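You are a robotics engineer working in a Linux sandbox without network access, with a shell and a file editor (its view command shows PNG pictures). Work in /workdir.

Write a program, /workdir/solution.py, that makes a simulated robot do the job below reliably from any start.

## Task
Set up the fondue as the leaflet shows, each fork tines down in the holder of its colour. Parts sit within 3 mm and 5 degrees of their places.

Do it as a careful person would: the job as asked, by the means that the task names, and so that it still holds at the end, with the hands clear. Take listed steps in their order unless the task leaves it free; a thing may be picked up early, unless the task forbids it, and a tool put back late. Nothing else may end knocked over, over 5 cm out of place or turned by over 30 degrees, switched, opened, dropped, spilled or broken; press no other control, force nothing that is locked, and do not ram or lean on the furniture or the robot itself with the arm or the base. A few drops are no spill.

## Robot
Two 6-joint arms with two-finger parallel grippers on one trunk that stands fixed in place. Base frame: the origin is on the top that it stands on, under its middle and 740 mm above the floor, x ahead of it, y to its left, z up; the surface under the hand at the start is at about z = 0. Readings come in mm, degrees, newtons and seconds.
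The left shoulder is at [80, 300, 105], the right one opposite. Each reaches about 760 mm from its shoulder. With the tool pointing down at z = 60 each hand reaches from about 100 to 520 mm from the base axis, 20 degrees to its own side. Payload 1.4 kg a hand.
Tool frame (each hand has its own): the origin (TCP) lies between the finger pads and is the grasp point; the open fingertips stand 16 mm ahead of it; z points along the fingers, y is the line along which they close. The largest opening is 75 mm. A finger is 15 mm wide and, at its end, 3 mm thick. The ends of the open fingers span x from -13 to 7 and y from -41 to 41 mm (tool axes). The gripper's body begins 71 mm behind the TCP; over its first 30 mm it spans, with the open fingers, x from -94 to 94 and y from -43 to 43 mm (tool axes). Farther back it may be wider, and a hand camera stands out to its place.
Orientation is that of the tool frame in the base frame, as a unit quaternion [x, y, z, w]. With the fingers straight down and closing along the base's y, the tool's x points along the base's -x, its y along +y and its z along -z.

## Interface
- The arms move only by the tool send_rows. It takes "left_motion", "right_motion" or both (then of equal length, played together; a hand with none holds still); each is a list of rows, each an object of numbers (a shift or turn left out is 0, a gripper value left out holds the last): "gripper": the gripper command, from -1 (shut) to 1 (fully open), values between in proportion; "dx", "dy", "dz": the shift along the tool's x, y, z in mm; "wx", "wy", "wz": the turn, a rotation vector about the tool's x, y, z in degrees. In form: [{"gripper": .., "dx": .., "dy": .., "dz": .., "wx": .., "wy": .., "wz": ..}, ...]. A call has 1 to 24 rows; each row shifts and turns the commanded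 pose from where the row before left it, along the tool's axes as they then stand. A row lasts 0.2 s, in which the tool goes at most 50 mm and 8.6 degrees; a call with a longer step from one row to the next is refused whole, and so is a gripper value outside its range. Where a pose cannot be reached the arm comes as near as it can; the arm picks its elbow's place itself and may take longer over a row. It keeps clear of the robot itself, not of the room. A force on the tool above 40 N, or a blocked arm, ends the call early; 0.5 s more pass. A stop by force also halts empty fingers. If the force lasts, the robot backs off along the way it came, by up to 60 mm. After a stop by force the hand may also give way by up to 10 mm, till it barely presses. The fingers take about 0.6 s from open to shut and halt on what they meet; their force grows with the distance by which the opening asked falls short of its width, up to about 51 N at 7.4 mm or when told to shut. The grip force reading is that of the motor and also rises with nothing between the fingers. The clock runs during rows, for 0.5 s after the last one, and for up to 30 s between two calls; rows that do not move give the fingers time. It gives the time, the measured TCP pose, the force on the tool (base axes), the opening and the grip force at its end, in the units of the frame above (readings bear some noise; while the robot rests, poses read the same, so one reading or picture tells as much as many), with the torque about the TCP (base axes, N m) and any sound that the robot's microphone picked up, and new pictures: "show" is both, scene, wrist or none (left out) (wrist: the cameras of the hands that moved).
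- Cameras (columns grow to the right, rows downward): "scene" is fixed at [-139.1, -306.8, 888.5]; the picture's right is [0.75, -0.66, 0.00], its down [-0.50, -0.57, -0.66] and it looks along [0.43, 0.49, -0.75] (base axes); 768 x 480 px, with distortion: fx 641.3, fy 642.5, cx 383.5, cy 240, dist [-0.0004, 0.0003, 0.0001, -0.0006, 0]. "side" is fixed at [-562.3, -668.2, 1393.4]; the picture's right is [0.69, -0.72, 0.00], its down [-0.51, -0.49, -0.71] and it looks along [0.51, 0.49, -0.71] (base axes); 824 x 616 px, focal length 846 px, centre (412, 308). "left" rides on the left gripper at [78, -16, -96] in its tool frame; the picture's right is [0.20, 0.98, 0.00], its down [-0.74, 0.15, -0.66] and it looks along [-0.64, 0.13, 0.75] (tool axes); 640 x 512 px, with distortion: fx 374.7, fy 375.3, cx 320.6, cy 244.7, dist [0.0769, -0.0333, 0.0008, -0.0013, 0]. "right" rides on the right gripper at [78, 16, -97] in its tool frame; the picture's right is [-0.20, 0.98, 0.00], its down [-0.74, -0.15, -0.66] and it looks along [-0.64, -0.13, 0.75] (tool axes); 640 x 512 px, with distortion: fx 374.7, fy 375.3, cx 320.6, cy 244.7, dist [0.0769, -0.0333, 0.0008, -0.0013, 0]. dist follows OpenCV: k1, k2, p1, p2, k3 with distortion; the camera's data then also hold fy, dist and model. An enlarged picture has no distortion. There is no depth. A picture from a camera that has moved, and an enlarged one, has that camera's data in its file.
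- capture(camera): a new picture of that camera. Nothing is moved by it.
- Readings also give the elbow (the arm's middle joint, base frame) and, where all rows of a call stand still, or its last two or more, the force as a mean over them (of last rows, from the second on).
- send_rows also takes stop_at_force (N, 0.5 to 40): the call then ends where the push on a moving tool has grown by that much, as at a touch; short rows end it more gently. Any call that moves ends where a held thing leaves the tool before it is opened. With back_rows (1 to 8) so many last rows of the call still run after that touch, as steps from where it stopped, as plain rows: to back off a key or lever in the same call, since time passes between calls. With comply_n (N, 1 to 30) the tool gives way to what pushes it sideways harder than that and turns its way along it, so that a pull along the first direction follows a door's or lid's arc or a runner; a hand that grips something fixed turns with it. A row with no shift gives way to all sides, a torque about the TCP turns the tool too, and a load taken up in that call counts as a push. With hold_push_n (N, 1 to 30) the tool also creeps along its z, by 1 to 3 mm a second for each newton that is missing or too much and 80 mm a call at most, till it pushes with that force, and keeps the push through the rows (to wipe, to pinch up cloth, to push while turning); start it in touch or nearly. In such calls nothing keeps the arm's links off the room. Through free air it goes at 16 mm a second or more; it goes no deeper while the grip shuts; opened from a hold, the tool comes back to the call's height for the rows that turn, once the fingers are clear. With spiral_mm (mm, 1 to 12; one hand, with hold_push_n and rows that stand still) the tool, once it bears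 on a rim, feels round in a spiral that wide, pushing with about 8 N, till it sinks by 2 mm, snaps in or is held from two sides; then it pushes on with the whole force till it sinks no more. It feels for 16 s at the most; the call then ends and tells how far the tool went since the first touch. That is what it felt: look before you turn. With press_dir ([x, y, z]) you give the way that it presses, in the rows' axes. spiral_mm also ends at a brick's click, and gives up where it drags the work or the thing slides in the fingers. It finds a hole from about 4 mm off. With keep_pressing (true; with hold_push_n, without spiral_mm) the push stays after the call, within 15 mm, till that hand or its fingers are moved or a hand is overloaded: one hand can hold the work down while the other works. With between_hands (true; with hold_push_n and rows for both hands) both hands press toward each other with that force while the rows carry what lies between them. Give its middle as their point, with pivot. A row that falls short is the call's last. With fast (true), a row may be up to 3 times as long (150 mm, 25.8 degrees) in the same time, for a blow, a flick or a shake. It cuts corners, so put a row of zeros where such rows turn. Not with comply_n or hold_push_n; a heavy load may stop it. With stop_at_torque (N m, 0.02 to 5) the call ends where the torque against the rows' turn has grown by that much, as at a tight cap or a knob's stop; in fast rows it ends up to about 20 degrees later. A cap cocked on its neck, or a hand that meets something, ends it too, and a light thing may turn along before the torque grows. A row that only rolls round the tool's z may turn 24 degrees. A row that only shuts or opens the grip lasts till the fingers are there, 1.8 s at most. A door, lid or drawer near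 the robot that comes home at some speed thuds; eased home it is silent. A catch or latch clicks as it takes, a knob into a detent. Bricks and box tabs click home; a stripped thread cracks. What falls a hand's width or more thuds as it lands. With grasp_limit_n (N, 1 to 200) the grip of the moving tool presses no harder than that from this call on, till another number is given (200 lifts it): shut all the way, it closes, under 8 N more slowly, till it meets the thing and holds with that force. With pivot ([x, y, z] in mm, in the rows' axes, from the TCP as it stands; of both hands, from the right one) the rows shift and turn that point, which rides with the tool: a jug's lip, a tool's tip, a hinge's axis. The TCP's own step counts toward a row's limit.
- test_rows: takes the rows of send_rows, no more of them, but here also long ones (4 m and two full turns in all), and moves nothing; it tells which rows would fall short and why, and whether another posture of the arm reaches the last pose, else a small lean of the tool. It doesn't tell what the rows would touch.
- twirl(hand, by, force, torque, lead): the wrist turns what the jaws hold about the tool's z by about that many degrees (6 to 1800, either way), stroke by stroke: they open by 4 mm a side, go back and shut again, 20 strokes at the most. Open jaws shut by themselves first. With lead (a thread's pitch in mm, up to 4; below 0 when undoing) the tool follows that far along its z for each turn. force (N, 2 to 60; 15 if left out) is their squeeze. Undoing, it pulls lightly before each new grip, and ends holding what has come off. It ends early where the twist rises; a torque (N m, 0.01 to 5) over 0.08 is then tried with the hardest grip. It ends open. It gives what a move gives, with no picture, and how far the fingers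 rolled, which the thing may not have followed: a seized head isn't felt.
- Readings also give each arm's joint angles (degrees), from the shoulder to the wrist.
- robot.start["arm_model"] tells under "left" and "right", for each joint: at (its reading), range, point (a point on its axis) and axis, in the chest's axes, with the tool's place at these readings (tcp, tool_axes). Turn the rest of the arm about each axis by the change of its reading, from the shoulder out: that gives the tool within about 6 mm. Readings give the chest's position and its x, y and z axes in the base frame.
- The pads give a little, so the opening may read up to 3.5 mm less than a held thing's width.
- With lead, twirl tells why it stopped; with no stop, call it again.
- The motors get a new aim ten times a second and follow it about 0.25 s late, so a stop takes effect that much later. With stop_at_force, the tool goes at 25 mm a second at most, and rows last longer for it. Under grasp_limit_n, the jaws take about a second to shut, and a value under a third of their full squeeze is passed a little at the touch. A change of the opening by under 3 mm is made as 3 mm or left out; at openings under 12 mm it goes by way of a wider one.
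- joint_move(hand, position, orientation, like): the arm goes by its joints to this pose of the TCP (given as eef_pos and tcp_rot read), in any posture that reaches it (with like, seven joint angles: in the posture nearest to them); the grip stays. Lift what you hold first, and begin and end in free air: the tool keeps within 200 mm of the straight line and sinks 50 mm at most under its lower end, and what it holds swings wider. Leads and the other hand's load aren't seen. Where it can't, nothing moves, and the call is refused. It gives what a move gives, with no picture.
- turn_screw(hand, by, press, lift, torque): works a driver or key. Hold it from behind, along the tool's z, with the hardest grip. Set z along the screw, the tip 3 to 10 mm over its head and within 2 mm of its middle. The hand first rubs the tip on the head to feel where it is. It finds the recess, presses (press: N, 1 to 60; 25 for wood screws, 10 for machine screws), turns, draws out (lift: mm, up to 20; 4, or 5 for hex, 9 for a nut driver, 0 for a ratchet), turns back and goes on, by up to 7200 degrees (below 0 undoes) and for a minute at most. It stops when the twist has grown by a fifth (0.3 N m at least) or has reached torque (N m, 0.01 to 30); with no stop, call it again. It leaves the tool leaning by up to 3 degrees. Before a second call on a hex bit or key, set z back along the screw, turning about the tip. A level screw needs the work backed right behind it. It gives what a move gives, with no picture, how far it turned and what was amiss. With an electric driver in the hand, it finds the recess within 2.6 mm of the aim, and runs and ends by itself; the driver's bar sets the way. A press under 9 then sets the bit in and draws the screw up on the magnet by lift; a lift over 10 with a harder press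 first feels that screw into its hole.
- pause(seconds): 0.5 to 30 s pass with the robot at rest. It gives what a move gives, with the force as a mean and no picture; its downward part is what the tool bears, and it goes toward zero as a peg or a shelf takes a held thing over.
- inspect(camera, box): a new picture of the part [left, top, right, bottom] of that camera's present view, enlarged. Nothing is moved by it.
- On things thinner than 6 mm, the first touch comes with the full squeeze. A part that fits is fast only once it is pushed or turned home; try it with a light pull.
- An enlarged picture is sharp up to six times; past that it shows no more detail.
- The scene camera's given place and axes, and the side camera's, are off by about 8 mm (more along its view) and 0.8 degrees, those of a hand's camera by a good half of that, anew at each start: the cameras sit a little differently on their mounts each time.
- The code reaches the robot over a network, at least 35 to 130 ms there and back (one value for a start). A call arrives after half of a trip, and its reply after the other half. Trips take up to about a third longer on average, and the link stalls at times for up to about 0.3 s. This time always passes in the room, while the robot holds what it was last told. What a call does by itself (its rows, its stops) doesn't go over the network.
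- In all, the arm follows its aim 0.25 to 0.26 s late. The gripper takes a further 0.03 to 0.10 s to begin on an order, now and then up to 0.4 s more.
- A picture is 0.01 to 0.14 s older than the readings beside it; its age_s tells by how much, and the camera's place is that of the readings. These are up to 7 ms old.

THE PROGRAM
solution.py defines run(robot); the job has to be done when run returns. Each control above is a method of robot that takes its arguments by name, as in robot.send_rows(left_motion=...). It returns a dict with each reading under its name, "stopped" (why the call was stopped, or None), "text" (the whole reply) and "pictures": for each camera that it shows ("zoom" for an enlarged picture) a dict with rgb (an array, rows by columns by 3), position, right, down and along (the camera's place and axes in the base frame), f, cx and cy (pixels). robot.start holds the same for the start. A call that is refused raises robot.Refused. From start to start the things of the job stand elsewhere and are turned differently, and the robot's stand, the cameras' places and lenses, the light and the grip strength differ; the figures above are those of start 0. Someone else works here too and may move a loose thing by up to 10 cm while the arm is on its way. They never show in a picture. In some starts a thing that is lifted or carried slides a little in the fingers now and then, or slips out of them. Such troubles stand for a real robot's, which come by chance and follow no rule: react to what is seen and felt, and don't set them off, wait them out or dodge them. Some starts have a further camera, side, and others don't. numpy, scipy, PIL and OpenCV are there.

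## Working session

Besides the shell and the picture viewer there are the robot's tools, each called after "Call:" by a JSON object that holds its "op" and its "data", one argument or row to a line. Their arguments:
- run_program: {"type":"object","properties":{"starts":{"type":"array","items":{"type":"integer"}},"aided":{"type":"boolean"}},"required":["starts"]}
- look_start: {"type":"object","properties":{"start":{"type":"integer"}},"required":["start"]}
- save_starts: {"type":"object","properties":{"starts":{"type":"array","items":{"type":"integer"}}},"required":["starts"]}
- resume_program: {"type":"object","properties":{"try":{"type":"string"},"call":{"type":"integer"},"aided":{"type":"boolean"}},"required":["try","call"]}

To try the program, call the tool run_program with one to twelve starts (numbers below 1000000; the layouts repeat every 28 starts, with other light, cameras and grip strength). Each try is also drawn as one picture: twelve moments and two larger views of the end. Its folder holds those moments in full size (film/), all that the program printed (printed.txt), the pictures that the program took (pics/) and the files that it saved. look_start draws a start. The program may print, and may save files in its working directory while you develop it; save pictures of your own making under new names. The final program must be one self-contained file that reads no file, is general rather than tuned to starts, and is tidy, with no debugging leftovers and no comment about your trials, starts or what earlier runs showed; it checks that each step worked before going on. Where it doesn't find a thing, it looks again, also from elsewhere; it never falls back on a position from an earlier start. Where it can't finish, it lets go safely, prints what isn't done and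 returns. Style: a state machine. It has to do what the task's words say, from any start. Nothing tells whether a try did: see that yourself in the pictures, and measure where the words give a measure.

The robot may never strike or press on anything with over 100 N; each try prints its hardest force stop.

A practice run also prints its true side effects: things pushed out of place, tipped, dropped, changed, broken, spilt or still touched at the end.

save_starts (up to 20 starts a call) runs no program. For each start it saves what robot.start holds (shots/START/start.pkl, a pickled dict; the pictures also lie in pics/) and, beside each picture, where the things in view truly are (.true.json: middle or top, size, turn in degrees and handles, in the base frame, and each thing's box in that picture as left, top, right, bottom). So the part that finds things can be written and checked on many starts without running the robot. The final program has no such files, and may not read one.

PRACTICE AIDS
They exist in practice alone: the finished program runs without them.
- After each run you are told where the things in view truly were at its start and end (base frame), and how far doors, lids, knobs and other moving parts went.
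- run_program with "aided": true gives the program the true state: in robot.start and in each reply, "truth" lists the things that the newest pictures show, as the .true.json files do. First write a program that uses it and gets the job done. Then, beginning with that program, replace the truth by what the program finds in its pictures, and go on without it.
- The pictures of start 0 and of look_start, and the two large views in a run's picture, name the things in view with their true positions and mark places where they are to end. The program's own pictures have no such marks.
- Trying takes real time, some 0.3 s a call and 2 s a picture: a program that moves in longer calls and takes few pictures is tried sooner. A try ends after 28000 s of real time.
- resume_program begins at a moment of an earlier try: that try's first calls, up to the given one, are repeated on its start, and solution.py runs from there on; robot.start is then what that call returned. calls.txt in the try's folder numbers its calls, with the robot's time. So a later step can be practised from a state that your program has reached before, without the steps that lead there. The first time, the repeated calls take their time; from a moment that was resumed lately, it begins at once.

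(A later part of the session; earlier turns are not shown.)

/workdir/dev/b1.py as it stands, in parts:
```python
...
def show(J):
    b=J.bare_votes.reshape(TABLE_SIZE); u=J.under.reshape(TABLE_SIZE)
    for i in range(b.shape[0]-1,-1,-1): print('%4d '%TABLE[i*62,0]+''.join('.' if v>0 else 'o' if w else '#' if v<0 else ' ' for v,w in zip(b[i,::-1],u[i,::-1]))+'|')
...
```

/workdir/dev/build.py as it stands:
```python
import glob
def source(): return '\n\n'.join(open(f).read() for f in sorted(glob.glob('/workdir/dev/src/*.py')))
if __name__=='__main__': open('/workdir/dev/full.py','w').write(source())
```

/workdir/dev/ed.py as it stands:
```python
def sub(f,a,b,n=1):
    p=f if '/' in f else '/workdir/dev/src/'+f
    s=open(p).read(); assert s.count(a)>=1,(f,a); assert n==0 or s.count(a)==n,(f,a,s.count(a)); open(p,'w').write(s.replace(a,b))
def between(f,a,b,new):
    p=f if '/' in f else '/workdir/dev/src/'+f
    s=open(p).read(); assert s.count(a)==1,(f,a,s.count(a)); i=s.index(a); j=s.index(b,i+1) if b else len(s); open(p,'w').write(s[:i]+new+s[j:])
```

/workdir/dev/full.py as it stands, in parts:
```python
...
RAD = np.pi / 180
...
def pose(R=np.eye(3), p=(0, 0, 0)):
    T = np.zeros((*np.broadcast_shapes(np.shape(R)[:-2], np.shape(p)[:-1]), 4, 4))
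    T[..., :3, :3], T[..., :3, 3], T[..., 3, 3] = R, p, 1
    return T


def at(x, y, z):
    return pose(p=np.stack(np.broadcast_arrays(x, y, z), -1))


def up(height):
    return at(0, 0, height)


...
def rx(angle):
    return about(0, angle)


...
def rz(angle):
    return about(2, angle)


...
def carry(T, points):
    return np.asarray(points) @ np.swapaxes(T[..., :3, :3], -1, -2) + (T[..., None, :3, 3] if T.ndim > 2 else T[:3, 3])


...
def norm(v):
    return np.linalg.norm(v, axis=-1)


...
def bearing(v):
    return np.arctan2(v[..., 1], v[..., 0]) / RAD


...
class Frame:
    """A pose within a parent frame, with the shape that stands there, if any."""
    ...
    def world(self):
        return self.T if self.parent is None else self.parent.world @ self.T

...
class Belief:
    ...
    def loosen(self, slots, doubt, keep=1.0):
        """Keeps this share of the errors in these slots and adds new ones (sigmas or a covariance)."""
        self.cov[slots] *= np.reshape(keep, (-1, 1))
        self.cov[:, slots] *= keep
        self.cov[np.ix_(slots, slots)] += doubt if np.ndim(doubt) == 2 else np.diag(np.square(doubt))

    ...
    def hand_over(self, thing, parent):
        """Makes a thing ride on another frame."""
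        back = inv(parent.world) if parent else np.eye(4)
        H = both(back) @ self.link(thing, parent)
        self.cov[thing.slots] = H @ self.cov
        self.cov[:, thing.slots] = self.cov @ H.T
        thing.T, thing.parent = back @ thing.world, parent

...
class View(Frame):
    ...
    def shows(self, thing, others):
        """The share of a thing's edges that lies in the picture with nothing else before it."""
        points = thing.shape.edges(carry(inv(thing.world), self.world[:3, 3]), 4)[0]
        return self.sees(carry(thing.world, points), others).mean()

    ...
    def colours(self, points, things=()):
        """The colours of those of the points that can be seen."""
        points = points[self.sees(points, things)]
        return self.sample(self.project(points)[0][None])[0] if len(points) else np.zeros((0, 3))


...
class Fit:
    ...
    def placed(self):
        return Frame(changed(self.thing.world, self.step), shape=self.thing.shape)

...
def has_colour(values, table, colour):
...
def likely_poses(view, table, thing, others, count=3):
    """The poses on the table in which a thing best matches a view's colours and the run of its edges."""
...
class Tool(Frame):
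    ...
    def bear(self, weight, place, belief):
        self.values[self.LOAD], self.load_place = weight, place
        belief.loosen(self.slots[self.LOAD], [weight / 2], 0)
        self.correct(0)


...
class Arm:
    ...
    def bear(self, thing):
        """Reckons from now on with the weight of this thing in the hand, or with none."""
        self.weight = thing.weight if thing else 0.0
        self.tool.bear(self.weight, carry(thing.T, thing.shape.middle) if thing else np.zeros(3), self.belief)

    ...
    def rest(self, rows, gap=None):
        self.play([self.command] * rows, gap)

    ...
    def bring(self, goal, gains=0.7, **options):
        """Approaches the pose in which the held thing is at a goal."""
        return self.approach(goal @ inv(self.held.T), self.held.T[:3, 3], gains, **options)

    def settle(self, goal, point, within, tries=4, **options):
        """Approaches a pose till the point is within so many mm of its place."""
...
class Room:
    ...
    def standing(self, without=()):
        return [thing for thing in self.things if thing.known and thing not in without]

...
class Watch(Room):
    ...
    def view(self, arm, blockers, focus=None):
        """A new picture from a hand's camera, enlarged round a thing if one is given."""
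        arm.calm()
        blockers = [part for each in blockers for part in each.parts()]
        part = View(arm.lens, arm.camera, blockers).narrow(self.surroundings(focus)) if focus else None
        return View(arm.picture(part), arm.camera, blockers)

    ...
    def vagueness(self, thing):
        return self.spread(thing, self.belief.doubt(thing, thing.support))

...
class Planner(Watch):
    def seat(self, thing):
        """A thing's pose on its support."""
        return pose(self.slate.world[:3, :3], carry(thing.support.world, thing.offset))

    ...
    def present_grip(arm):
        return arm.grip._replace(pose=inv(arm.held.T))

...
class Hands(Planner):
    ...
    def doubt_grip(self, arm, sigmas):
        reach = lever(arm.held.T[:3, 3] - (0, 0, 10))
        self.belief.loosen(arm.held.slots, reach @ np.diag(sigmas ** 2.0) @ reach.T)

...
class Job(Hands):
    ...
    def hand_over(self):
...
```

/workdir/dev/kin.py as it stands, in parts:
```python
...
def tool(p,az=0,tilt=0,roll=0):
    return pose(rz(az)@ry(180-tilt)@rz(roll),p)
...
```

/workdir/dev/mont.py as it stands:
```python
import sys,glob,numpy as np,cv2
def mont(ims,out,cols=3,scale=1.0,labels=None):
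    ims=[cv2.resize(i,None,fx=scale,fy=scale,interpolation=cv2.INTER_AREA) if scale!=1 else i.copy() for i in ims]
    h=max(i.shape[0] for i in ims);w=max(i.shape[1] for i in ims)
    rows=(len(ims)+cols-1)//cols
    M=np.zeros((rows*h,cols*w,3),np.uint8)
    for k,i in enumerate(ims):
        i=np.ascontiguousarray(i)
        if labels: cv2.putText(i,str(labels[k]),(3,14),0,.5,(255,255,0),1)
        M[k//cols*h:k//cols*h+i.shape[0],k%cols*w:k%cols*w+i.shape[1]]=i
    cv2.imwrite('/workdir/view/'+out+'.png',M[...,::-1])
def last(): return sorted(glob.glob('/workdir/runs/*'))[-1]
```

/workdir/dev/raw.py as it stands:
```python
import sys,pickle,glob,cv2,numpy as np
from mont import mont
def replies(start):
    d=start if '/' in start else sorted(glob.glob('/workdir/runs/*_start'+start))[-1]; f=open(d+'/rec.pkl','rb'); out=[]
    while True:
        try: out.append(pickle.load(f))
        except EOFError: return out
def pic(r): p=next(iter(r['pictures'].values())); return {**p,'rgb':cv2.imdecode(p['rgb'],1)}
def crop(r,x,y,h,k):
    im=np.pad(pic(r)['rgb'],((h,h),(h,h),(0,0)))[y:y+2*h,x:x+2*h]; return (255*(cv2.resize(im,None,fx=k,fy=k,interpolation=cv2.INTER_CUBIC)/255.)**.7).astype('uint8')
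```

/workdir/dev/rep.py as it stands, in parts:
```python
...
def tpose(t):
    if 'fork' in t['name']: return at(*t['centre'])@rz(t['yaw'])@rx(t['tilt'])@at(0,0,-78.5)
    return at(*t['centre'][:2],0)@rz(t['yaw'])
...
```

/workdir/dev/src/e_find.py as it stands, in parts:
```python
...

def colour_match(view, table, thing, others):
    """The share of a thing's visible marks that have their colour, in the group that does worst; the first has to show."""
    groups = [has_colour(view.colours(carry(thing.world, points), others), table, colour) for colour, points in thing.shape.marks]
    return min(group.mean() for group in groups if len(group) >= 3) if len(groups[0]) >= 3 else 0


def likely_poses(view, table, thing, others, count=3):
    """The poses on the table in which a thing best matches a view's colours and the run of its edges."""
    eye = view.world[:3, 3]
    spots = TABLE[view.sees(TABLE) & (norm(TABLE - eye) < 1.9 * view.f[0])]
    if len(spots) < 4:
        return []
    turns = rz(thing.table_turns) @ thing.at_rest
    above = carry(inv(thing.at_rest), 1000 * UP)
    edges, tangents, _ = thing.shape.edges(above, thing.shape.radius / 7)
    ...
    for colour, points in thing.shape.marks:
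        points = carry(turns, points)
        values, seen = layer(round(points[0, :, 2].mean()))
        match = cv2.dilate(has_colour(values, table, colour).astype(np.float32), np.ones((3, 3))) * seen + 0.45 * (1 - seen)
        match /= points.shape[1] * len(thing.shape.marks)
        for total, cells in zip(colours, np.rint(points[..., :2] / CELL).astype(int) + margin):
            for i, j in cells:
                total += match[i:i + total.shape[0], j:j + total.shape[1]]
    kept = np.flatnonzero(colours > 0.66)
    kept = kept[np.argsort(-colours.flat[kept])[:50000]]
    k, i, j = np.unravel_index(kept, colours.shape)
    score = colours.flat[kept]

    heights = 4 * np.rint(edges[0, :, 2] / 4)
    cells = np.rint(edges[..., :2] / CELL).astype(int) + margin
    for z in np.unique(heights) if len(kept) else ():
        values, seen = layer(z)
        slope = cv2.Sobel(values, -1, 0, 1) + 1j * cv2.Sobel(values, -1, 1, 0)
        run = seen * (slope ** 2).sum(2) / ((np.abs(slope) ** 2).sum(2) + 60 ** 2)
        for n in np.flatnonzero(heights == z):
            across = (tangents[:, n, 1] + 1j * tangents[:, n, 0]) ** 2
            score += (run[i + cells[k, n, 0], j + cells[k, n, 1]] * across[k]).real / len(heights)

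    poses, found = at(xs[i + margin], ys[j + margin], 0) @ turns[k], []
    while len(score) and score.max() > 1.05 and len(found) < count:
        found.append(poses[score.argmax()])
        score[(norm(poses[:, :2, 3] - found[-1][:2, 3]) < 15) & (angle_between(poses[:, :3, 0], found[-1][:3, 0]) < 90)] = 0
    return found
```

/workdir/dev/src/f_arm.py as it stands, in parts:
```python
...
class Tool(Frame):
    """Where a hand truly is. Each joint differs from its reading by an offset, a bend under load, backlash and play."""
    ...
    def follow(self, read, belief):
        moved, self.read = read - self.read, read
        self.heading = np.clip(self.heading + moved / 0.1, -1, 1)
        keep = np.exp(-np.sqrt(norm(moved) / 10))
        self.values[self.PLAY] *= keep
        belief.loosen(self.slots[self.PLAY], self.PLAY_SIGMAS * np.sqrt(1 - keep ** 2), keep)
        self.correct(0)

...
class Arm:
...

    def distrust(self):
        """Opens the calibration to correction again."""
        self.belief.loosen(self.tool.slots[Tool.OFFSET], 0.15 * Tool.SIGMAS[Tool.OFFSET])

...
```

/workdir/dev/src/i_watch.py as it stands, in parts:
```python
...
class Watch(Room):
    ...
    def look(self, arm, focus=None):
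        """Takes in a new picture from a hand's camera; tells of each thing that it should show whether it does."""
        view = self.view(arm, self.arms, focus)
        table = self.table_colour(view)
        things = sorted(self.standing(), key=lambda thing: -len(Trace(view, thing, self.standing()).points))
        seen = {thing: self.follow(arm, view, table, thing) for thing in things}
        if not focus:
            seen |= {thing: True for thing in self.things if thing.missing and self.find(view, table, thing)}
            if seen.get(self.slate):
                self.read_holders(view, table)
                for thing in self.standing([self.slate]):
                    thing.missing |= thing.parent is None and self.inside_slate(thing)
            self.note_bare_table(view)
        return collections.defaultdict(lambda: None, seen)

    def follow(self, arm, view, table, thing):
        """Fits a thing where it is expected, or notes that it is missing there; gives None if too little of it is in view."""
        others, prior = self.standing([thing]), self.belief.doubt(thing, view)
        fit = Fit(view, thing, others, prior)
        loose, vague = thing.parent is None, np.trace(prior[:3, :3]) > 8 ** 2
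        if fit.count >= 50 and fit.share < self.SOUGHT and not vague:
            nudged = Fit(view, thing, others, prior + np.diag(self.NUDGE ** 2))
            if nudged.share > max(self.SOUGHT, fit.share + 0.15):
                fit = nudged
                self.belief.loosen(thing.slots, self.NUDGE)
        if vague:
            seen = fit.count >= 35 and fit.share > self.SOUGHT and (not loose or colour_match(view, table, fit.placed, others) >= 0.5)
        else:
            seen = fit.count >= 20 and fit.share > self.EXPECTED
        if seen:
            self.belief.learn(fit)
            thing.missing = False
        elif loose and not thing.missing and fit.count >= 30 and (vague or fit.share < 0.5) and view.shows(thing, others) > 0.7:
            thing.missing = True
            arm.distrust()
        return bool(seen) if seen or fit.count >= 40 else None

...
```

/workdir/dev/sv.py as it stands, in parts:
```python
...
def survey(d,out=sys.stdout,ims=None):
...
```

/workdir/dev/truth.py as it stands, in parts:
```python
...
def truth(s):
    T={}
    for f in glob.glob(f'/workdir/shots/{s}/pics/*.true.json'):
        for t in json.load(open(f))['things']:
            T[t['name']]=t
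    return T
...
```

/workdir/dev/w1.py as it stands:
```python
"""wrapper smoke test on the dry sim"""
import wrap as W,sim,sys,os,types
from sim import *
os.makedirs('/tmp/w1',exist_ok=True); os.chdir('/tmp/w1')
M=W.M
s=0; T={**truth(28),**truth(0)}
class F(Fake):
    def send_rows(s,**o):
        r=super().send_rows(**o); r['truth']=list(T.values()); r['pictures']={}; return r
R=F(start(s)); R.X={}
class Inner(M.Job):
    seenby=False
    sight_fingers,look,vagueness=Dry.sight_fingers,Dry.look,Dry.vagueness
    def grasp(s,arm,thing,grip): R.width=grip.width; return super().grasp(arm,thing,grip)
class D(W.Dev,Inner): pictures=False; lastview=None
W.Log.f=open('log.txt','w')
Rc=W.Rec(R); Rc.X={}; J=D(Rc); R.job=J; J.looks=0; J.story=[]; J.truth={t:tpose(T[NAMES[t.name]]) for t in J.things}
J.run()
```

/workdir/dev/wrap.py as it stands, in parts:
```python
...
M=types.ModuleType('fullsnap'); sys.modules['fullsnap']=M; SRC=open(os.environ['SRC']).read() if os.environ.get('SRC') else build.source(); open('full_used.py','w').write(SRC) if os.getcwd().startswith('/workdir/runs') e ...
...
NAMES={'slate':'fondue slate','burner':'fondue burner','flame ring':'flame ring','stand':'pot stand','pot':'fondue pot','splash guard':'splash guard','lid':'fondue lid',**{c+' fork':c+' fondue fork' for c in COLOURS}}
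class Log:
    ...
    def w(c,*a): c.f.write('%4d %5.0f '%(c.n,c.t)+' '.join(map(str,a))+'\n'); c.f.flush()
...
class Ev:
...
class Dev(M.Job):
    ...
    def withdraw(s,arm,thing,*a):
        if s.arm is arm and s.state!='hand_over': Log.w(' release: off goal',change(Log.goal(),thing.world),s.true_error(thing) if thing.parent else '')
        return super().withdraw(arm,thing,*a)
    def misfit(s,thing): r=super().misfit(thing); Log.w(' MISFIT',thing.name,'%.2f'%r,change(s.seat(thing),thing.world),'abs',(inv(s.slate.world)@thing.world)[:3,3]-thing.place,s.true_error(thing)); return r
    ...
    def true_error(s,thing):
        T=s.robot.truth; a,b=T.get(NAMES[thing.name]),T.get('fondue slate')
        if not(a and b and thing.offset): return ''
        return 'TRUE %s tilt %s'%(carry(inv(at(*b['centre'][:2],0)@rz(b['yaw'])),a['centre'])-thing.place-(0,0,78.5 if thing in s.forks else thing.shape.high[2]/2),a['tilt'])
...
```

```bash
cd /workdir/dev; cat > sv3.py <<'E'
"""for every survey picture: for each thing in view per the final belief, would a fresh search find it?"""
from sv import *
import copy
def check(s):
    d='/workdir/runs/012_start'+s; views=[]
    _look=W.Dev.look
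    def look(J,arm,focus=None):
        miss=[t for t in J.things if t.missing]; pre=[]
        _find=M.Watch.find
        def find(J,view,table,thing):
            others=[o for o in J.standing([thing]) if o.parent is not thing and not o.missing]
            T=J.robot.truth.get(NAMES[thing.name]); r=_find(J,view,table,thing)
            if T and not r:
                from rep import tpose
                P=M.Frame(tpose(T),shape=thing.shape); sh=view.shows(P,others); e=view.world[:3,3]
                if sh>.8 and norm(P.world[:3,3]-e)<700:
                    f=M.Fit(view,P,others,np.diag([30,30,15,3,3,10])**2,starts=100); pl=f.placed
                    g=[(c,len(v),round(has_colour(v,table,c).mean(),2)) for c,p in thing.shape.marks for v in [view.colours(carry(pl.world,p),others)] if len(v)]
                    L=likely_poses(view,table,thing,others)
                    print(s,W.Log.n,'MISSED',thing.name,'d%d'%norm(P.world[:3,3]-e),'shows %.2f'%sh,'fit %d/%.2f'%(f.count,f.share),g,'likely',[int(norm(l[:3,3]-pl.world[:3,3])) for l in L],'table',table.round())
            elif r and T and norm(carry(thing.world,thing.shape.middle)[:2]-T['centre'][:2])>45: print(s,W.Log.n,'FALSE',thing.name)
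            return r
        M.Watch.find=find
        try: return _look(J,arm,focus)
        finally: M.Watch.find=_find
    W.Dev.look=look
    try: survey(d,open('/dev/null','w'))
    finally: W.Dev.look=_look
for s in sys.argv[1:]: check(s)
E
export OMP_NUM_THREADS=1 OPENBLAS_NUM_THREADS=1; (python sv3.py 54 44 46 51 53 57 > /tmp/a.txt 2>&1 & python sv3.py 59 60 61 63 66 67 > /tmp/b.txt 2>&1; wait); cat /tmp/a.txt /tmp/b.txt | sed 's/np.float64//g' | cut -c1-220
```

```text
54 19 MISSED slate d436 shows 0.97 fit 325/0.92 [('dark', 16, (0.62)), ('brass', 12, (0.17)), ('painted', 16, (1.0))] likely [11] table [224. 220. 214.]
54 19 FALSE burner
54 21 MISSED lid d443 shows 1.00 fit 63/1.00 [('red', 12, (0.83)), ('dark', 4, (1.0))] likely [22, 166, 456] table [251. 247. 239.]
54 25 MISSED splash guard d398 shows 0.91 fit 149/0.95 [('plain', 8, (1.0))] likely [4, 589, 26] table [195. 190. 181.]
54 30 MISSED flame ring d414 shows 1.00 fit 117/1.00 [('brass', 8, (1.0)), ('not brass', 16, (1.0))] likely [28] table [238. 236. 230.]
54 38 MISSED flame ring d698 shows 1.00 fit 99/0.36 [('brass', 8, (0.0)), ('not brass', 16, (1.0))] likely [56, 62] table [202. 198. 190.]
54 38 MISSED green fork d547 shows 1.00 fit 25/0.84 [('not green', 10, (1.0))] likely [26, 10, 41] table [202. 198. 190.]
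54 48 MISSED lid d520 shows 1.00 fit 54/0.78 [('red', 12, (0.92)), ('dark', 4, (1.0))] likely [84, 197, 193] table [243. 240. 231.]
54 48 MISSED blue fork d402 shows 1.00 fit 46/0.57 [('blue', 6, (0.0)), ('not blue', 10, (0.8))] likely [223, 50, 63] table [243. 240. 231.]
54 48 FALSE yellow fork
54 48 MISSED white fork d401 shows 1.00 fit 27/0.56 [('white', 4, (0.0)), ('not white', 10, (1.0))] likely [260, 49, 292] table [243. 240. 231.]
46 19 MISSED slate d432 shows 0.92 fit 268/0.92 [('dark', 16, (0.69)), ('brass', 12, (0.42)), ('painted', 12, (1.0))] likely [14] table [196. 195. 190.]
46 21 MISSED green fork d453 shows 1.00 fit 42/0.95 [('not green', 10, (1.0))] likely [32, 48, 16] table [214. 214. 209.]
53 19 MISSED slate d445 shows 0.81 fit 282/0.94 [('dark', 15, (0.53)), ('brass', 12, (0.33)), ('painted', 6, (1.0))] likely [] table [186. 187. 183.]
53 19 FALSE burner
53 19 MISSED flame ring d405 shows 1.00 fit 84/1.00 [('brass', 6, (1.0)), ('not brass', 12, (1.0))] likely [25] table [186. 187. 183.]
57 23 MISSED green fork d440 shows 1.00 fit 44/0.66 [('green', 6, (1.0)), ('not green', 9, (1.0))] likely [17, 32, 20] table [195. 193. 185.]
59 23 MISSED flame ring d442 shows 1.00 fit 110/1.00 [('brass', 8, (0.0)), ('not brass', 16, (1.0))] likely [] table [212. 210. 206.]
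61 19 MISSED slate d445 shows 0.89 fit 293/0.93 [('dark', 12, (0.0)), ('brass', 8, (0.5)), ('painted', 16, (1.0))] likely [10] table [157. 159. 159.]
61 19 FALSE white fork
63 21 MISSED green fork d473 shows 1.00 fit 41/0.95 [('not green', 10, (1.0))] likely [29, 46, 13] table [223. 213. 203.]
67 19 MISSED slate d437 shows 0.95 fit 353/0.90 [('dark', 16, (0.5)), ('brass', 12, (0.33)), ('painted', 14, (1.0))] likely [4] table [198. 206. 204.]
```

```bash
cd /workdir/dev; python - <<'E'
from ed import *
sub('e_find.py','colours > 0.66','colours > 0.55')
sub('e_find.py','score.max() > 1.05','score.max() > 0.98')
between('e_find.py','def colour_match(','def likely_poses','''def looks_right(view, table, fit):
    """Whether a fit has edges enough to speak for itself, or else each visible group of marks has its colour; the first has to show."""
    groups = [has_colour(view.colours(carry(fit.placed.world, points), fit.others), table, colour) for colour, points in fit.thing.shape.marks]
    return fit.count > 200 and fit.share > 0.85 or len(groups[0]) >= 3 and all(group.mean() >= 0.5 for group in groups if len(group) >= 3)


''')
sub('i_watch.py','colour_match(view, table, fit.placed, others) >= 0.5','looks_right(view, table, fit)',2)
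sub('i_watch.py','''        seen = {thing: self.follow(arm, view, table, thing) for thing in things}
''','''        present = [thing for thing in things if not thing.missing]
        seen = {thing: self.follow(view, table, thing) for thing in things}
        if lost := [thing for thing in present if thing.missing]:
            arm.distrust(min(0.15 * len(lost) ** 2, 1))
            seen |= {thing: self.follow(view, table, thing) for thing in lost}
''')
sub('i_watch.py','def follow(self, arm, view','def follow(self, view')
sub('i_watch.py','''            thing.missing = True
            arm.distrust()
''','''            thing.missing = True
''')
sub('f_arm.py','''    def distrust(self):
        """Opens the calibration to correction again."""
        self.belief.loosen(self.tool.slots[Tool.OFFSET], 0.15 * Tool.SIGMAS[Tool.OFFSET])''','''    def distrust(self, share):
        """Opens the calibration to correction again, by a share of the first doubt about it."""
        self.belief.loosen(self.tool.slots[Tool.OFFSET], share * Tool.SIGMAS[Tool.OFFSET])''')
E
python build.py; export OMP_NUM_THREADS=1 OPENBLAS_NUM_THREADS=1; (python sv3.py 54 44 46 51 53 57 > /tmp/a.txt 2>&1 & python sv3.py 59 60 61 63 66 67 > /tmp/b.txt 2>&1; wait); cat /tmp/a.txt /tmp/b.txt | sed 's/np.float64//g' | cut -c1-220; python sv.py 54
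```

```text
54 38 MISSED green fork d554 shows 1.00 fit 45/0.58 [('green', 6, (1.0)), ('not green', 10, (1.0))] likely [22, 37, 26] table [214. 209. 201.]
46 21 MISSED green fork d450 shows 1.00 fit 42/0.74 [('not green', 10, (1.0))] likely [44, 59, 31] table [212. 211. 206.]
57 23 MISSED green fork d440 shows 1.00 fit 44/0.66 [('green', 6, (1.0)), ('not green', 9, (1.0))] likely [17, 32, 20] table [195. 193. 185.]
59 23 MISSED flame ring d442 shows 1.00 fit 110/1.00 [('brass', 8, (0.0)), ('not brass', 16, (1.0))] likely [] table [212. 210. 206.]
63 21 MISSED green fork d473 shows 1.00 fit 41/0.95 [('not green', 10, (1.0))] likely [29, 46, 13] table [223. 213. 203.]
== 54
  19     0   look l gap 10.0 slate 325/0.92 found; stand 155/0.95 found; serr [-10.1 -12.7  -0. ]
  21     0   look l gap 10.0 !slate 91/0.92; pot 110/0.89 found; lid 64/1.00 found; blue  43/0.84 found; yello 47/0.85 found; green 43/0.81 found; white 47/0.85 found
  25     0   look r gap 10.0 slate 260/0.90; serr [-3.6 -5.2 -0. ]
  30     0   look l gap 10.0 slate 312/0.95; burne 106/0.95 found; flame 118/1.00 found; serr [-1.7 -5.1  0. ]
  34     0   look l gap 10.0 slate 68/0.99; serr [-2.1 -6.   0.1]
  38     0   look r gap 10.0 slate 245/0.88; !flame 99/0.54; !green 45/0.53 MISSING; serr [-0.6 -4.2  0.2]
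  41     0   look r gap 10.0 slate 80/0.94; splas 188/0.88 found; green 58/0.90 found; serr [-0.7 -5.1  0.2]
  43     0   look r gap 10.0 slate 277/0.88; serr [-0.4 -3.8  0.2]
  48     0   look l gap 10.0 slate 290/0.93; serr [-0.5 -4.1  0.4]
  51     0   look l gap 10.0 !slate 16/0.88
  53     0   look l gap 10.0 slate 314/0.93; serr [-0.3 -4.2  0.4]
```

```bash
cd /workdir/dev; cat > ex7.py <<'E'
"""the job, with trials of how a fork stands after a biased release"""
from wrap import *
import wrap as W
class Ex(W.Dev):
    CYCLES=3; only=None; MOST_SETBACKS=5
    def pose_of(s,thing):
        S=s.seat(thing); R=rz(-bearing(thing.world[:3,0]))[:3,:3]; T=s.robot.truth.get(NAMES[thing.name],{})
        return 'tip %s lean %s vg %.1f yaw %.0f/%s %s'%(R@(thing.world[:3,3]-S[:3,3]),(R@(thing.world[:3,2]-S[:3,2]))[:2]/RAD,s.vagueness(thing),bearing(thing.world[:3,0]),T.get('yaw'),s.true_error(thing))
    def check_held(s,arm,sliding=1.0,witness=None): s.wit=witness; return super().check_held(arm,sliding,witness)
    def release(s,arm,goal,parent):
        thing=arm.held
        if thing not in s.forks or parent is None: return super().release(arm,goal,parent)
        rnd=np.random.default_rng(int(abs(goal[0,3])*1000)); wit=s.wit; grip0=arm.grip
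        for cycle in range(s.CYCLES+1):
            side=rnd.choice([-1,1]); bias,lean=[(0,0),(1,.7),(2,0),(2,1),(3,.5),(3,1.5)][rnd.integers(6)]
            G=lambda:W.Log.goal0()@at(0,side*bias,0)@rx(-side*lean)
            for h in (7,6,4,2,0): arm.bring(up(h)@G(),(0,0,.6,0,0,0) if h<7 else 0,stop_at_force=s.TOUCH)
            arm.bring(up(-.5)@G(),0,stop_at_force=s.TOUCH)
            s.check_held(arm,.5,wit); Log.w(' TRIAL',thing.name[:3],arm.name[0],grip0.kind,'bias',side*bias,'lean',side*lean,'PRE',s.pose_of(thing))
            if cycle==s.CYCLES: break
            grip=s.present_grip(arm); s.belief.hand_over(thing,parent); s.belief.loosen(thing.slots,[1,1,.5,2.5,2.5,0]); arm.rest(8,36); arm.held=None; arm.bear(None)
            wit and s.look(wit,thing); s.look(arm); Log.w(' TRIAL POST',s.pose_of(thing))
            if s.vagueness(thing)>3 or s.misfit(thing)>1.5:
                arm.held=thing; s.withdraw(arm,thing,grip,36); return
            trim=arm.trim; arm.settle(pose(arm.tool.world[:3,:3],(thing.world@grip.pose)[:3,3]),np.zeros(3),1.5,2,stop_at_force=s.TOUCH)
            arm.rest(4,0); arm.held=thing; s.belief.hand_over(thing,arm.tool); arm.bear(thing); s.doubt_grip(arm,np.array([1.5,3,1,2,2,2])); s.check_held(arm,1,wit)
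            arm.bring(up(3)@W.Log.goal0(),.5); s.check_held(arm,1,wit); arm.bring(up(5)@W.Log.goal0(),.5); arm.bring(up(7)@W.Log.goal0(),.5)
        super().release(arm,goal,parent)
    def put(s,arm,goal,*a): W.Log.goal0=goal; return super().put(arm,goal,*a)
    def verify(s,thing,*a):
        try: super().verify(thing,*a)
        finally:
            if thing in s.forks: Log.w(' TRIAL POST' if s.state=='place' else ' TRIAL END',s.pose_of(thing))
    def give_up(s):
        t=s.thing; r=super().give_up(); s.skips=getattr(s,'skips',0)+1
        for x in (s.stack if t in s.stack else [t]): x.placed=True
        s.broken=True
        return s.choose if s.skips<3 and not any(a.held for a in s.arms) else None
    broken=False
    def review(s): return s.finish if s.broken or s.only else super().review()
    def survey(s):
        r=super().survey()
        for t in s.things:
            if s.only and t.name not in s.only: t.placed=True
        return r
def run(robot): W.run(robot,Ex)
def smoke(robot): Ex.only=('burner','blue fork'); Ex.CYCLES=2; W.run(robot,Ex)
E
cat > /workdir/solution.py <<'E'
import sys
sys.path.insert(0, '/workdir/dev')
from ex7 import smoke as run
E
python - <<'E'
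from ed import *
sub('/workdir/dev/w1.py','class D(W.Dev,Inner)','import importlib\nBase=getattr(importlib.import_module(sys.argv[1]),"Ex") if len(sys.argv)>1 else W.Dev\nclass D(Base,Inner)')
sub('/workdir/dev/w1.py',"W.Log.f=open('log.txt','w')","W.Log.f=open('log.txt','w'); W.Ev.f=open('events.pkl','wb')")
E
python build.py; timeout 550 python w1.py ex7; grep -c . /tmp/w1/log.txt; grep "TRIAL\|SETB" /tmp/w1/log.txt | head -8; ls -la /tmp/w1/events.pkl
```

```text
The fondue is set up.
582
 183     0  TRIAL blu r across bias 0 lean 0 PRE tip [-0.    0.   -0.51] lean [0. 0.] vg 0.0 yaw -169/2.0 TRUE [129.67  97.86 -78.  ] tilt 87
 184     0  TRIAL POST tip [-0.    0.   -0.51] lean [0. 0.] vg 0.0 yaw -169/2.0 TRUE [129.67  97.86 -78.  ] tilt 87
 195     0  TRIAL blu r across bias 1 lean 0.7 PRE tip [ 0.01  1.   -0.51] lean [-0.   0.7] vg 0.0 yaw -169/2.0 TRUE [129.67  97.86 -78.  ] tilt 87
 196     0  TRIAL POST tip [ 0.01  1.   -0.51] lean [-0.   0.7] vg 0.0 yaw -169/2.0 TRUE [129.67  97.86 -78.  ] tilt 87
 207     0  TRIAL blu r across bias 2 lean 1 PRE tip [-0.01  2.02 -0.51] lean [0.   0.99] vg 0.0 yaw -169/2.0 TRUE [129.67  97.86 -78.  ] tilt 87
 208     0  TRIAL POST tip [-0.01  2.02 -0.51] lean [0.   0.99] vg 0.0 yaw -169/2.0 TRUE [129.67  97.86 -78.  ] tilt 87
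 219     0  TRIAL blu r across bias 1 lean 0.7 PRE tip [-0.02  1.02 -0.51] lean [0.01 0.68] vg 0.0 yaw -169/2.0 TRUE [129.67  97.86 -78.  ] tilt 87
 222     0  TRIAL POST tip [-0.02  1.02 -0.51] lean [0.01 0.68] vg 0.0 yaw -169/2.0 TRUE [129.67  97.86 -78.  ] tilt 87
-rw-r--r-- 1 agent agent 107553 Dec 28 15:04 /tmp/w1/events.pkl
```

Call:
{"op": "run_program", "data": {
  "starts": [57,59,66,44],
  "aided": true
}}

```text
start 57: the program ran to its end; ended at 323 s after 237 calls; force stops 0; side effects: none; picture: runs/014_start57/film.png
truly, at the start (base frame, mm): fondue slate middle [359.0, 401.0, 34.0], turned -164.0 degrees; blue fondue fork middle [448.0, 199.0, 15.0], turned 0.0 degrees; yellow fondue fork middle [376.0, 199.0, 15.0], turned 0.0 degrees; green fondue fork middle [484.0, 199.0, 15.0], turned 0.0 degrees; white fondue fork middle [412.0, 199.0, 15.0], turned 0.0 degrees; fondue burner middle [289.0, 599.0, 16.0], turned -119.0 degrees; flame ring middle [381.0, 589.0, 6.0], turned -56.0 degrees; pot stand middle [537.0, 627.0, 36.0], turned -70.0 degrees; fondue pot middle [602.0, 147.0, 28.0], turned -90.0 degrees; splash guard middle [533.0, 16.0, 12.0], turned -90.0 degrees; fondue lid middle [257.0, 167.0, 15.0], turned -99.0 degrees; crank nut middle [236.0, -206.0, 125.0], turned -90.0 degrees; bridge bar middle [236.0, -206.0, 93.0], turned -90.0 degrees; leaflet middle [444.0, -296.0, 133.0], turned -109.0 degrees; mill crank middle [196.0, -206.0, 121.0], turned -180.0 degrees; coffee mill middle [236.0, -206.0, 63.0], turned -90.0 degrees
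truly, at the end (base frame, mm): fondue slate middle [359.0, 401.0, 34.0], turned -164.0 degrees; blue fondue fork middle [265.0, 432.0, 93.0], turned -177.0 degrees; yellow fondue fork middle [376.0, 199.0, 15.0], turned 0.0 degrees; green fondue fork middle [484.0, 199.0, 15.0], turned 0.0 degrees; white fondue fork middle [412.0, 199.0, 15.0], turned 0.0 degrees; fondue burner middle [384.0, 408.0, 30.0], turned 167.0 degrees; flame ring middle [381.0, 589.0, 6.0], turned -56.0 degrees; pot stand middle [537.0, 627.0, 36.0], turned -70.0 degrees; fondue pot middle [602.0, 147.0, 28.0], turned -90.0 degrees; splash guard middle [533.0, 16.0, 12.0], turned -90.0 degrees; fondue lid middle [257.0, 167.0, 15.0], turned -99.0 degrees; crank nut middle [236.0, -206.0, 125.0], turned -90.0 degrees; mill crank middle [196.0, -206.0, 121.0], turned -180.0 degrees; bridge bar middle [236.0, -206.0, 93.0], turned -90.0 degrees; leaflet middle [444.0, -296.0, 133.0], turned -109.0 degrees; coffee mill middle [236.0, -206.0, 63.0], turned -90.0 degrees
Setback in pick: the blue fork is not in the hand as it should be
Setback in place: the blue fork is not in the hand as it should be
The fondue is set up.

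start 59: the program ran to its end; ended at 379 s after 280 calls; force stops 0; side effects: none; picture: runs/014_start59/film.png
truly, at the start (base frame, mm): fondue slate middle [447.0, 227.0, 34.0], turned -90.0 degrees; blue fondue fork middle [370.0, -9.0, 15.0], turned 5.0 degrees; yellow fondue fork middle [299.0, -14.0, 15.0], turned 5.0 degrees; green fondue fork middle [406.0, -6.0, 15.0], turned 5.0 degrees; white fondue fork middle [335.0, -11.0, 15.0], turned 5.0 degrees; fondue burner middle [289.0, 264.0, 16.0], turned 47.0 degrees; flame ring middle [331.0, 412.0, 6.0], turned -74.0 degrees; pot stand middle [461.0, 460.0, 36.0], turned -85.0 degrees; fondue pot middle [589.0, -56.0, 28.0], turned -92.0 degrees; splash guard middle [538.0, -191.0, 12.0], turned -93.0 degrees; fondue lid middle [349.0, -189.0, 15.0], turned 60.0 degrees; new cone middle [288.0, -286.0, 17.0], turned -90.0 degrees; crank nut middle [236.0, -406.0, 125.0], turned -90.0 degrees; bridge bar middle [236.0, -406.0, 93.0], turned -90.0 degrees; leaflet middle [445.0, -496.0, 133.0], turned -109.0 degrees; coffee mill middle [236.0, -406.0, 63.0], turned -90.0 degrees
truly, at the end (base frame, mm): fondue slate middle [447.0, 227.0, 34.0], turned -90.0 degrees; blue fondue fork middle [393.0, 142.0, 92.0], turned -127.0 degrees; yellow fondue fork middle [299.0, -14.0, 15.0], turned 4.0 degrees; green fondue fork middle [406.0, -6.0, 15.0], turned 4.0 degrees; white fondue fork middle [335.0, -11.0, 15.0], turned 4.0 degrees; fondue burner middle [447.0, 252.0, 30.0], turned -72.0 degrees; flame ring middle [331.0, 412.0, 6.0], turned -74.0 degrees; pot stand middle [461.0, 460.0, 36.0], turned -85.0 degrees; fondue pot middle [589.0, -56.0, 28.0], turned -92.0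 degrees; splash guard middle [538.0, -191.0, 12.0], turned -93.0 degrees; fondue lid middle [349.0, -189.0, 15.0], turned 60.0 degrees; crank nut middle [236.0, -406.0, 125.0], turned -90.0 degrees; mill crank middle [196.0, -406.0, 121.0], turned -180.0 degrees; bridge bar middle [236.0, -406.0, 93.0], turned -90.0 degrees; coffee mill middle [236.0, -406.0, 63.0], turned -90.0 degrees; new cone middle [288.0, -286.0, 17.0], turned -90.0 degrees
Setback in place: the blue fork can't be lined up
Setback in place: the blue fork does not go down
The fondue is set up.

start 66: the program ran to its end; ended at 385 s after 248 calls; force stops 0; side effects: none; picture: runs/014_start66/film.png
truly, at the start (base frame, mm): fondue slate middle [497.0, 477.0, 34.0], turned -90.0 degrees; blue fondue fork middle [479.0, 240.0, 15.0], turned -1.0 degrees; yellow fondue fork middle [407.0, 241.0, 15.0], turned -1.0 degrees; green fondue fork middle [515.0, 240.0, 15.0], turned -1.0 degrees; white fondue fork middle [443.0, 241.0, 15.0], turned -1.0 degrees; fondue burner middle [350.0, 655.0, 16.0], turned -24.0 degrees; flame ring middle [330.0, 484.0, 6.0], turned -60.0 degrees; pot stand middle [561.0, 676.0, 36.0], turned -102.0 degrees; fondue pot middle [645.0, 160.0, 28.0], turned -99.0 degrees; splash guard middle [466.0, 76.0, 12.0], turned 166.0 degrees; fondue lid middle [326.0, 358.0, 15.0], turned 171.0 degrees; leaflet middle [494.0, -246.0, 133.0], turned -109.0 degrees; crank nut middle [286.0, -156.0, 125.0], turned -90.0 degrees; bridge bar middle [286.0, -156.0, 93.0], turned -90.0 degrees; coffee mill middle [286.0, -156.0, 63.0], turned -90.0 degrees; mill crank middle [246.0, -156.0, 121.0], turned -180.0 degrees
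truly, at the end (base frame, mm): fondue slate middle [497.0, 477.0, 34.0], turned -90.0 degrees; blue fondue fork middle [439.0, 390.0, 92.0], turned 168.0 degrees; yellow fondue fork middle [407.0, 241.0, 15.0], turned -1.0 degrees; green fondue fork middle [515.0, 240.0, 15.0], turned -1.0 degrees; white fondue fork middle [443.0, 241.0, 15.0], turned -1.0 degrees; fondue burner middle [497.0, 501.0, 30.0], turned -52.0 degrees; flame ring middle [330.0, 484.0, 6.0], turned -60.0 degrees; pot stand middle [561.0, 676.0, 36.0], turned -102.0 degrees; fondue pot middle [645.0, 160.0, 28.0], turned -99.0 degrees; splash guard middle [466.0, 76.0, 12.0], turned 166.0 degrees; fondue lid middle [326.0, 358.0, 15.0], turned 171.0 degrees; crank nut middle [286.0, -156.0, 125.0], turned -90.0 degrees; mill crank middle [246.0, -156.0, 121.0], turned -180.0 degrees; bridge bar middle [286.0, -156.0, 93.0], turned -90.0 degrees; yellow tray middle [248.0, -326.0, 11.0], turned -90.0 degrees; leaflet middle [494.0, -246.0, 133.0], turned -109.0 degrees
The fondue is set up.

start 44: the program ran to its end; ended at 276 s after 219 calls; force stops 0; side effects: none; picture: runs/014_start44/film.png
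truly, at the start (base frame, mm): fondue slate middle [447.0, 227.0, 34.0], turned -90.0 degrees; blue fondue fork middle [412.0, 9.0, 15.0], turned 35.0 degrees; yellow fondue fork middle [353.0, -33.0, 15.0], turned 35.0 degrees; green fondue fork middle [441.0, 30.0, 15.0], turned 35.0 degrees; white fondue fork middle [383.0, -12.0, 15.0], turned 35.0 degrees; fondue burner middle [284.0, 159.0, 16.0], turned -106.0 degrees; flame ring middle [291.0, 332.0, 6.0], turned -141.0 degrees; pot stand middle [482.0, 440.0, 36.0], turned -68.0 degrees; fondue pot middle [594.0, -58.0, 28.0], turned -94.0 degrees; splash guard middle [522.0, -188.0, 12.0], turned -90.0 degrees; fondue lid middle [241.0, -158.0, 15.0], turned 102.0 degrees; new cone middle [288.0, -286.0, 17.0], turned -90.0 degrees; crank nut middle [236.0, -406.0, 125.0], turned -90.0 degrees; bridge bar middle [236.0, -406.0, 93.0], turned -90.0 degrees; leaflet middle [447.0, -496.0, 133.0], turned -110.0 degrees; coffee mill middle [236.0, -406.0, 63.0], turned -90.0 degrees
truly, at the end (base frame, mm): fondue slate middle [447.0, 227.0, 34.0], turned -90.0 degrees; blue fondue fork middle [389.0, 141.0, 93.0], turned -170.0 degrees; yellow fondue fork middle [353.0, -33.0, 15.0], turned 35.0 degrees; green fondue fork middle [441.0, 30.0, 15.0], turned 35.0 degrees; white fondue fork middle [383.0, -12.0, 15.0], turned 35.0 degrees; fondue burner middle [447.0, 251.0, 30.0], turned -60.0 degrees; flame ring middle [291.0, 332.0, 6.0], turned -141.0 degrees; pot stand middle [482.0, 440.0, 36.0], turned -68.0 degrees; fondue pot middle [594.0, -58.0, 28.0], turned -94.0 degrees; splash guard middle [522.0, -188.0, 12.0], turned -90.0 degrees; fondue lid middle [241.0, -158.0, 15.0], turned 102.0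 degrees; crank nut middle [236.0, -406.0, 125.0], turned -90.0 degrees; mill crank middle [196.0, -406.0, 121.0], turned -180.0 degrees; bridge bar middle [236.0, -406.0, 93.0], turned -90.0 degrees; coffee mill middle [236.0, -406.0, 63.0], turned -90.0 degrees; new cone middle [288.0, -286.0, 17.0], turned -90.0 degrees
The fondue is set up.
```

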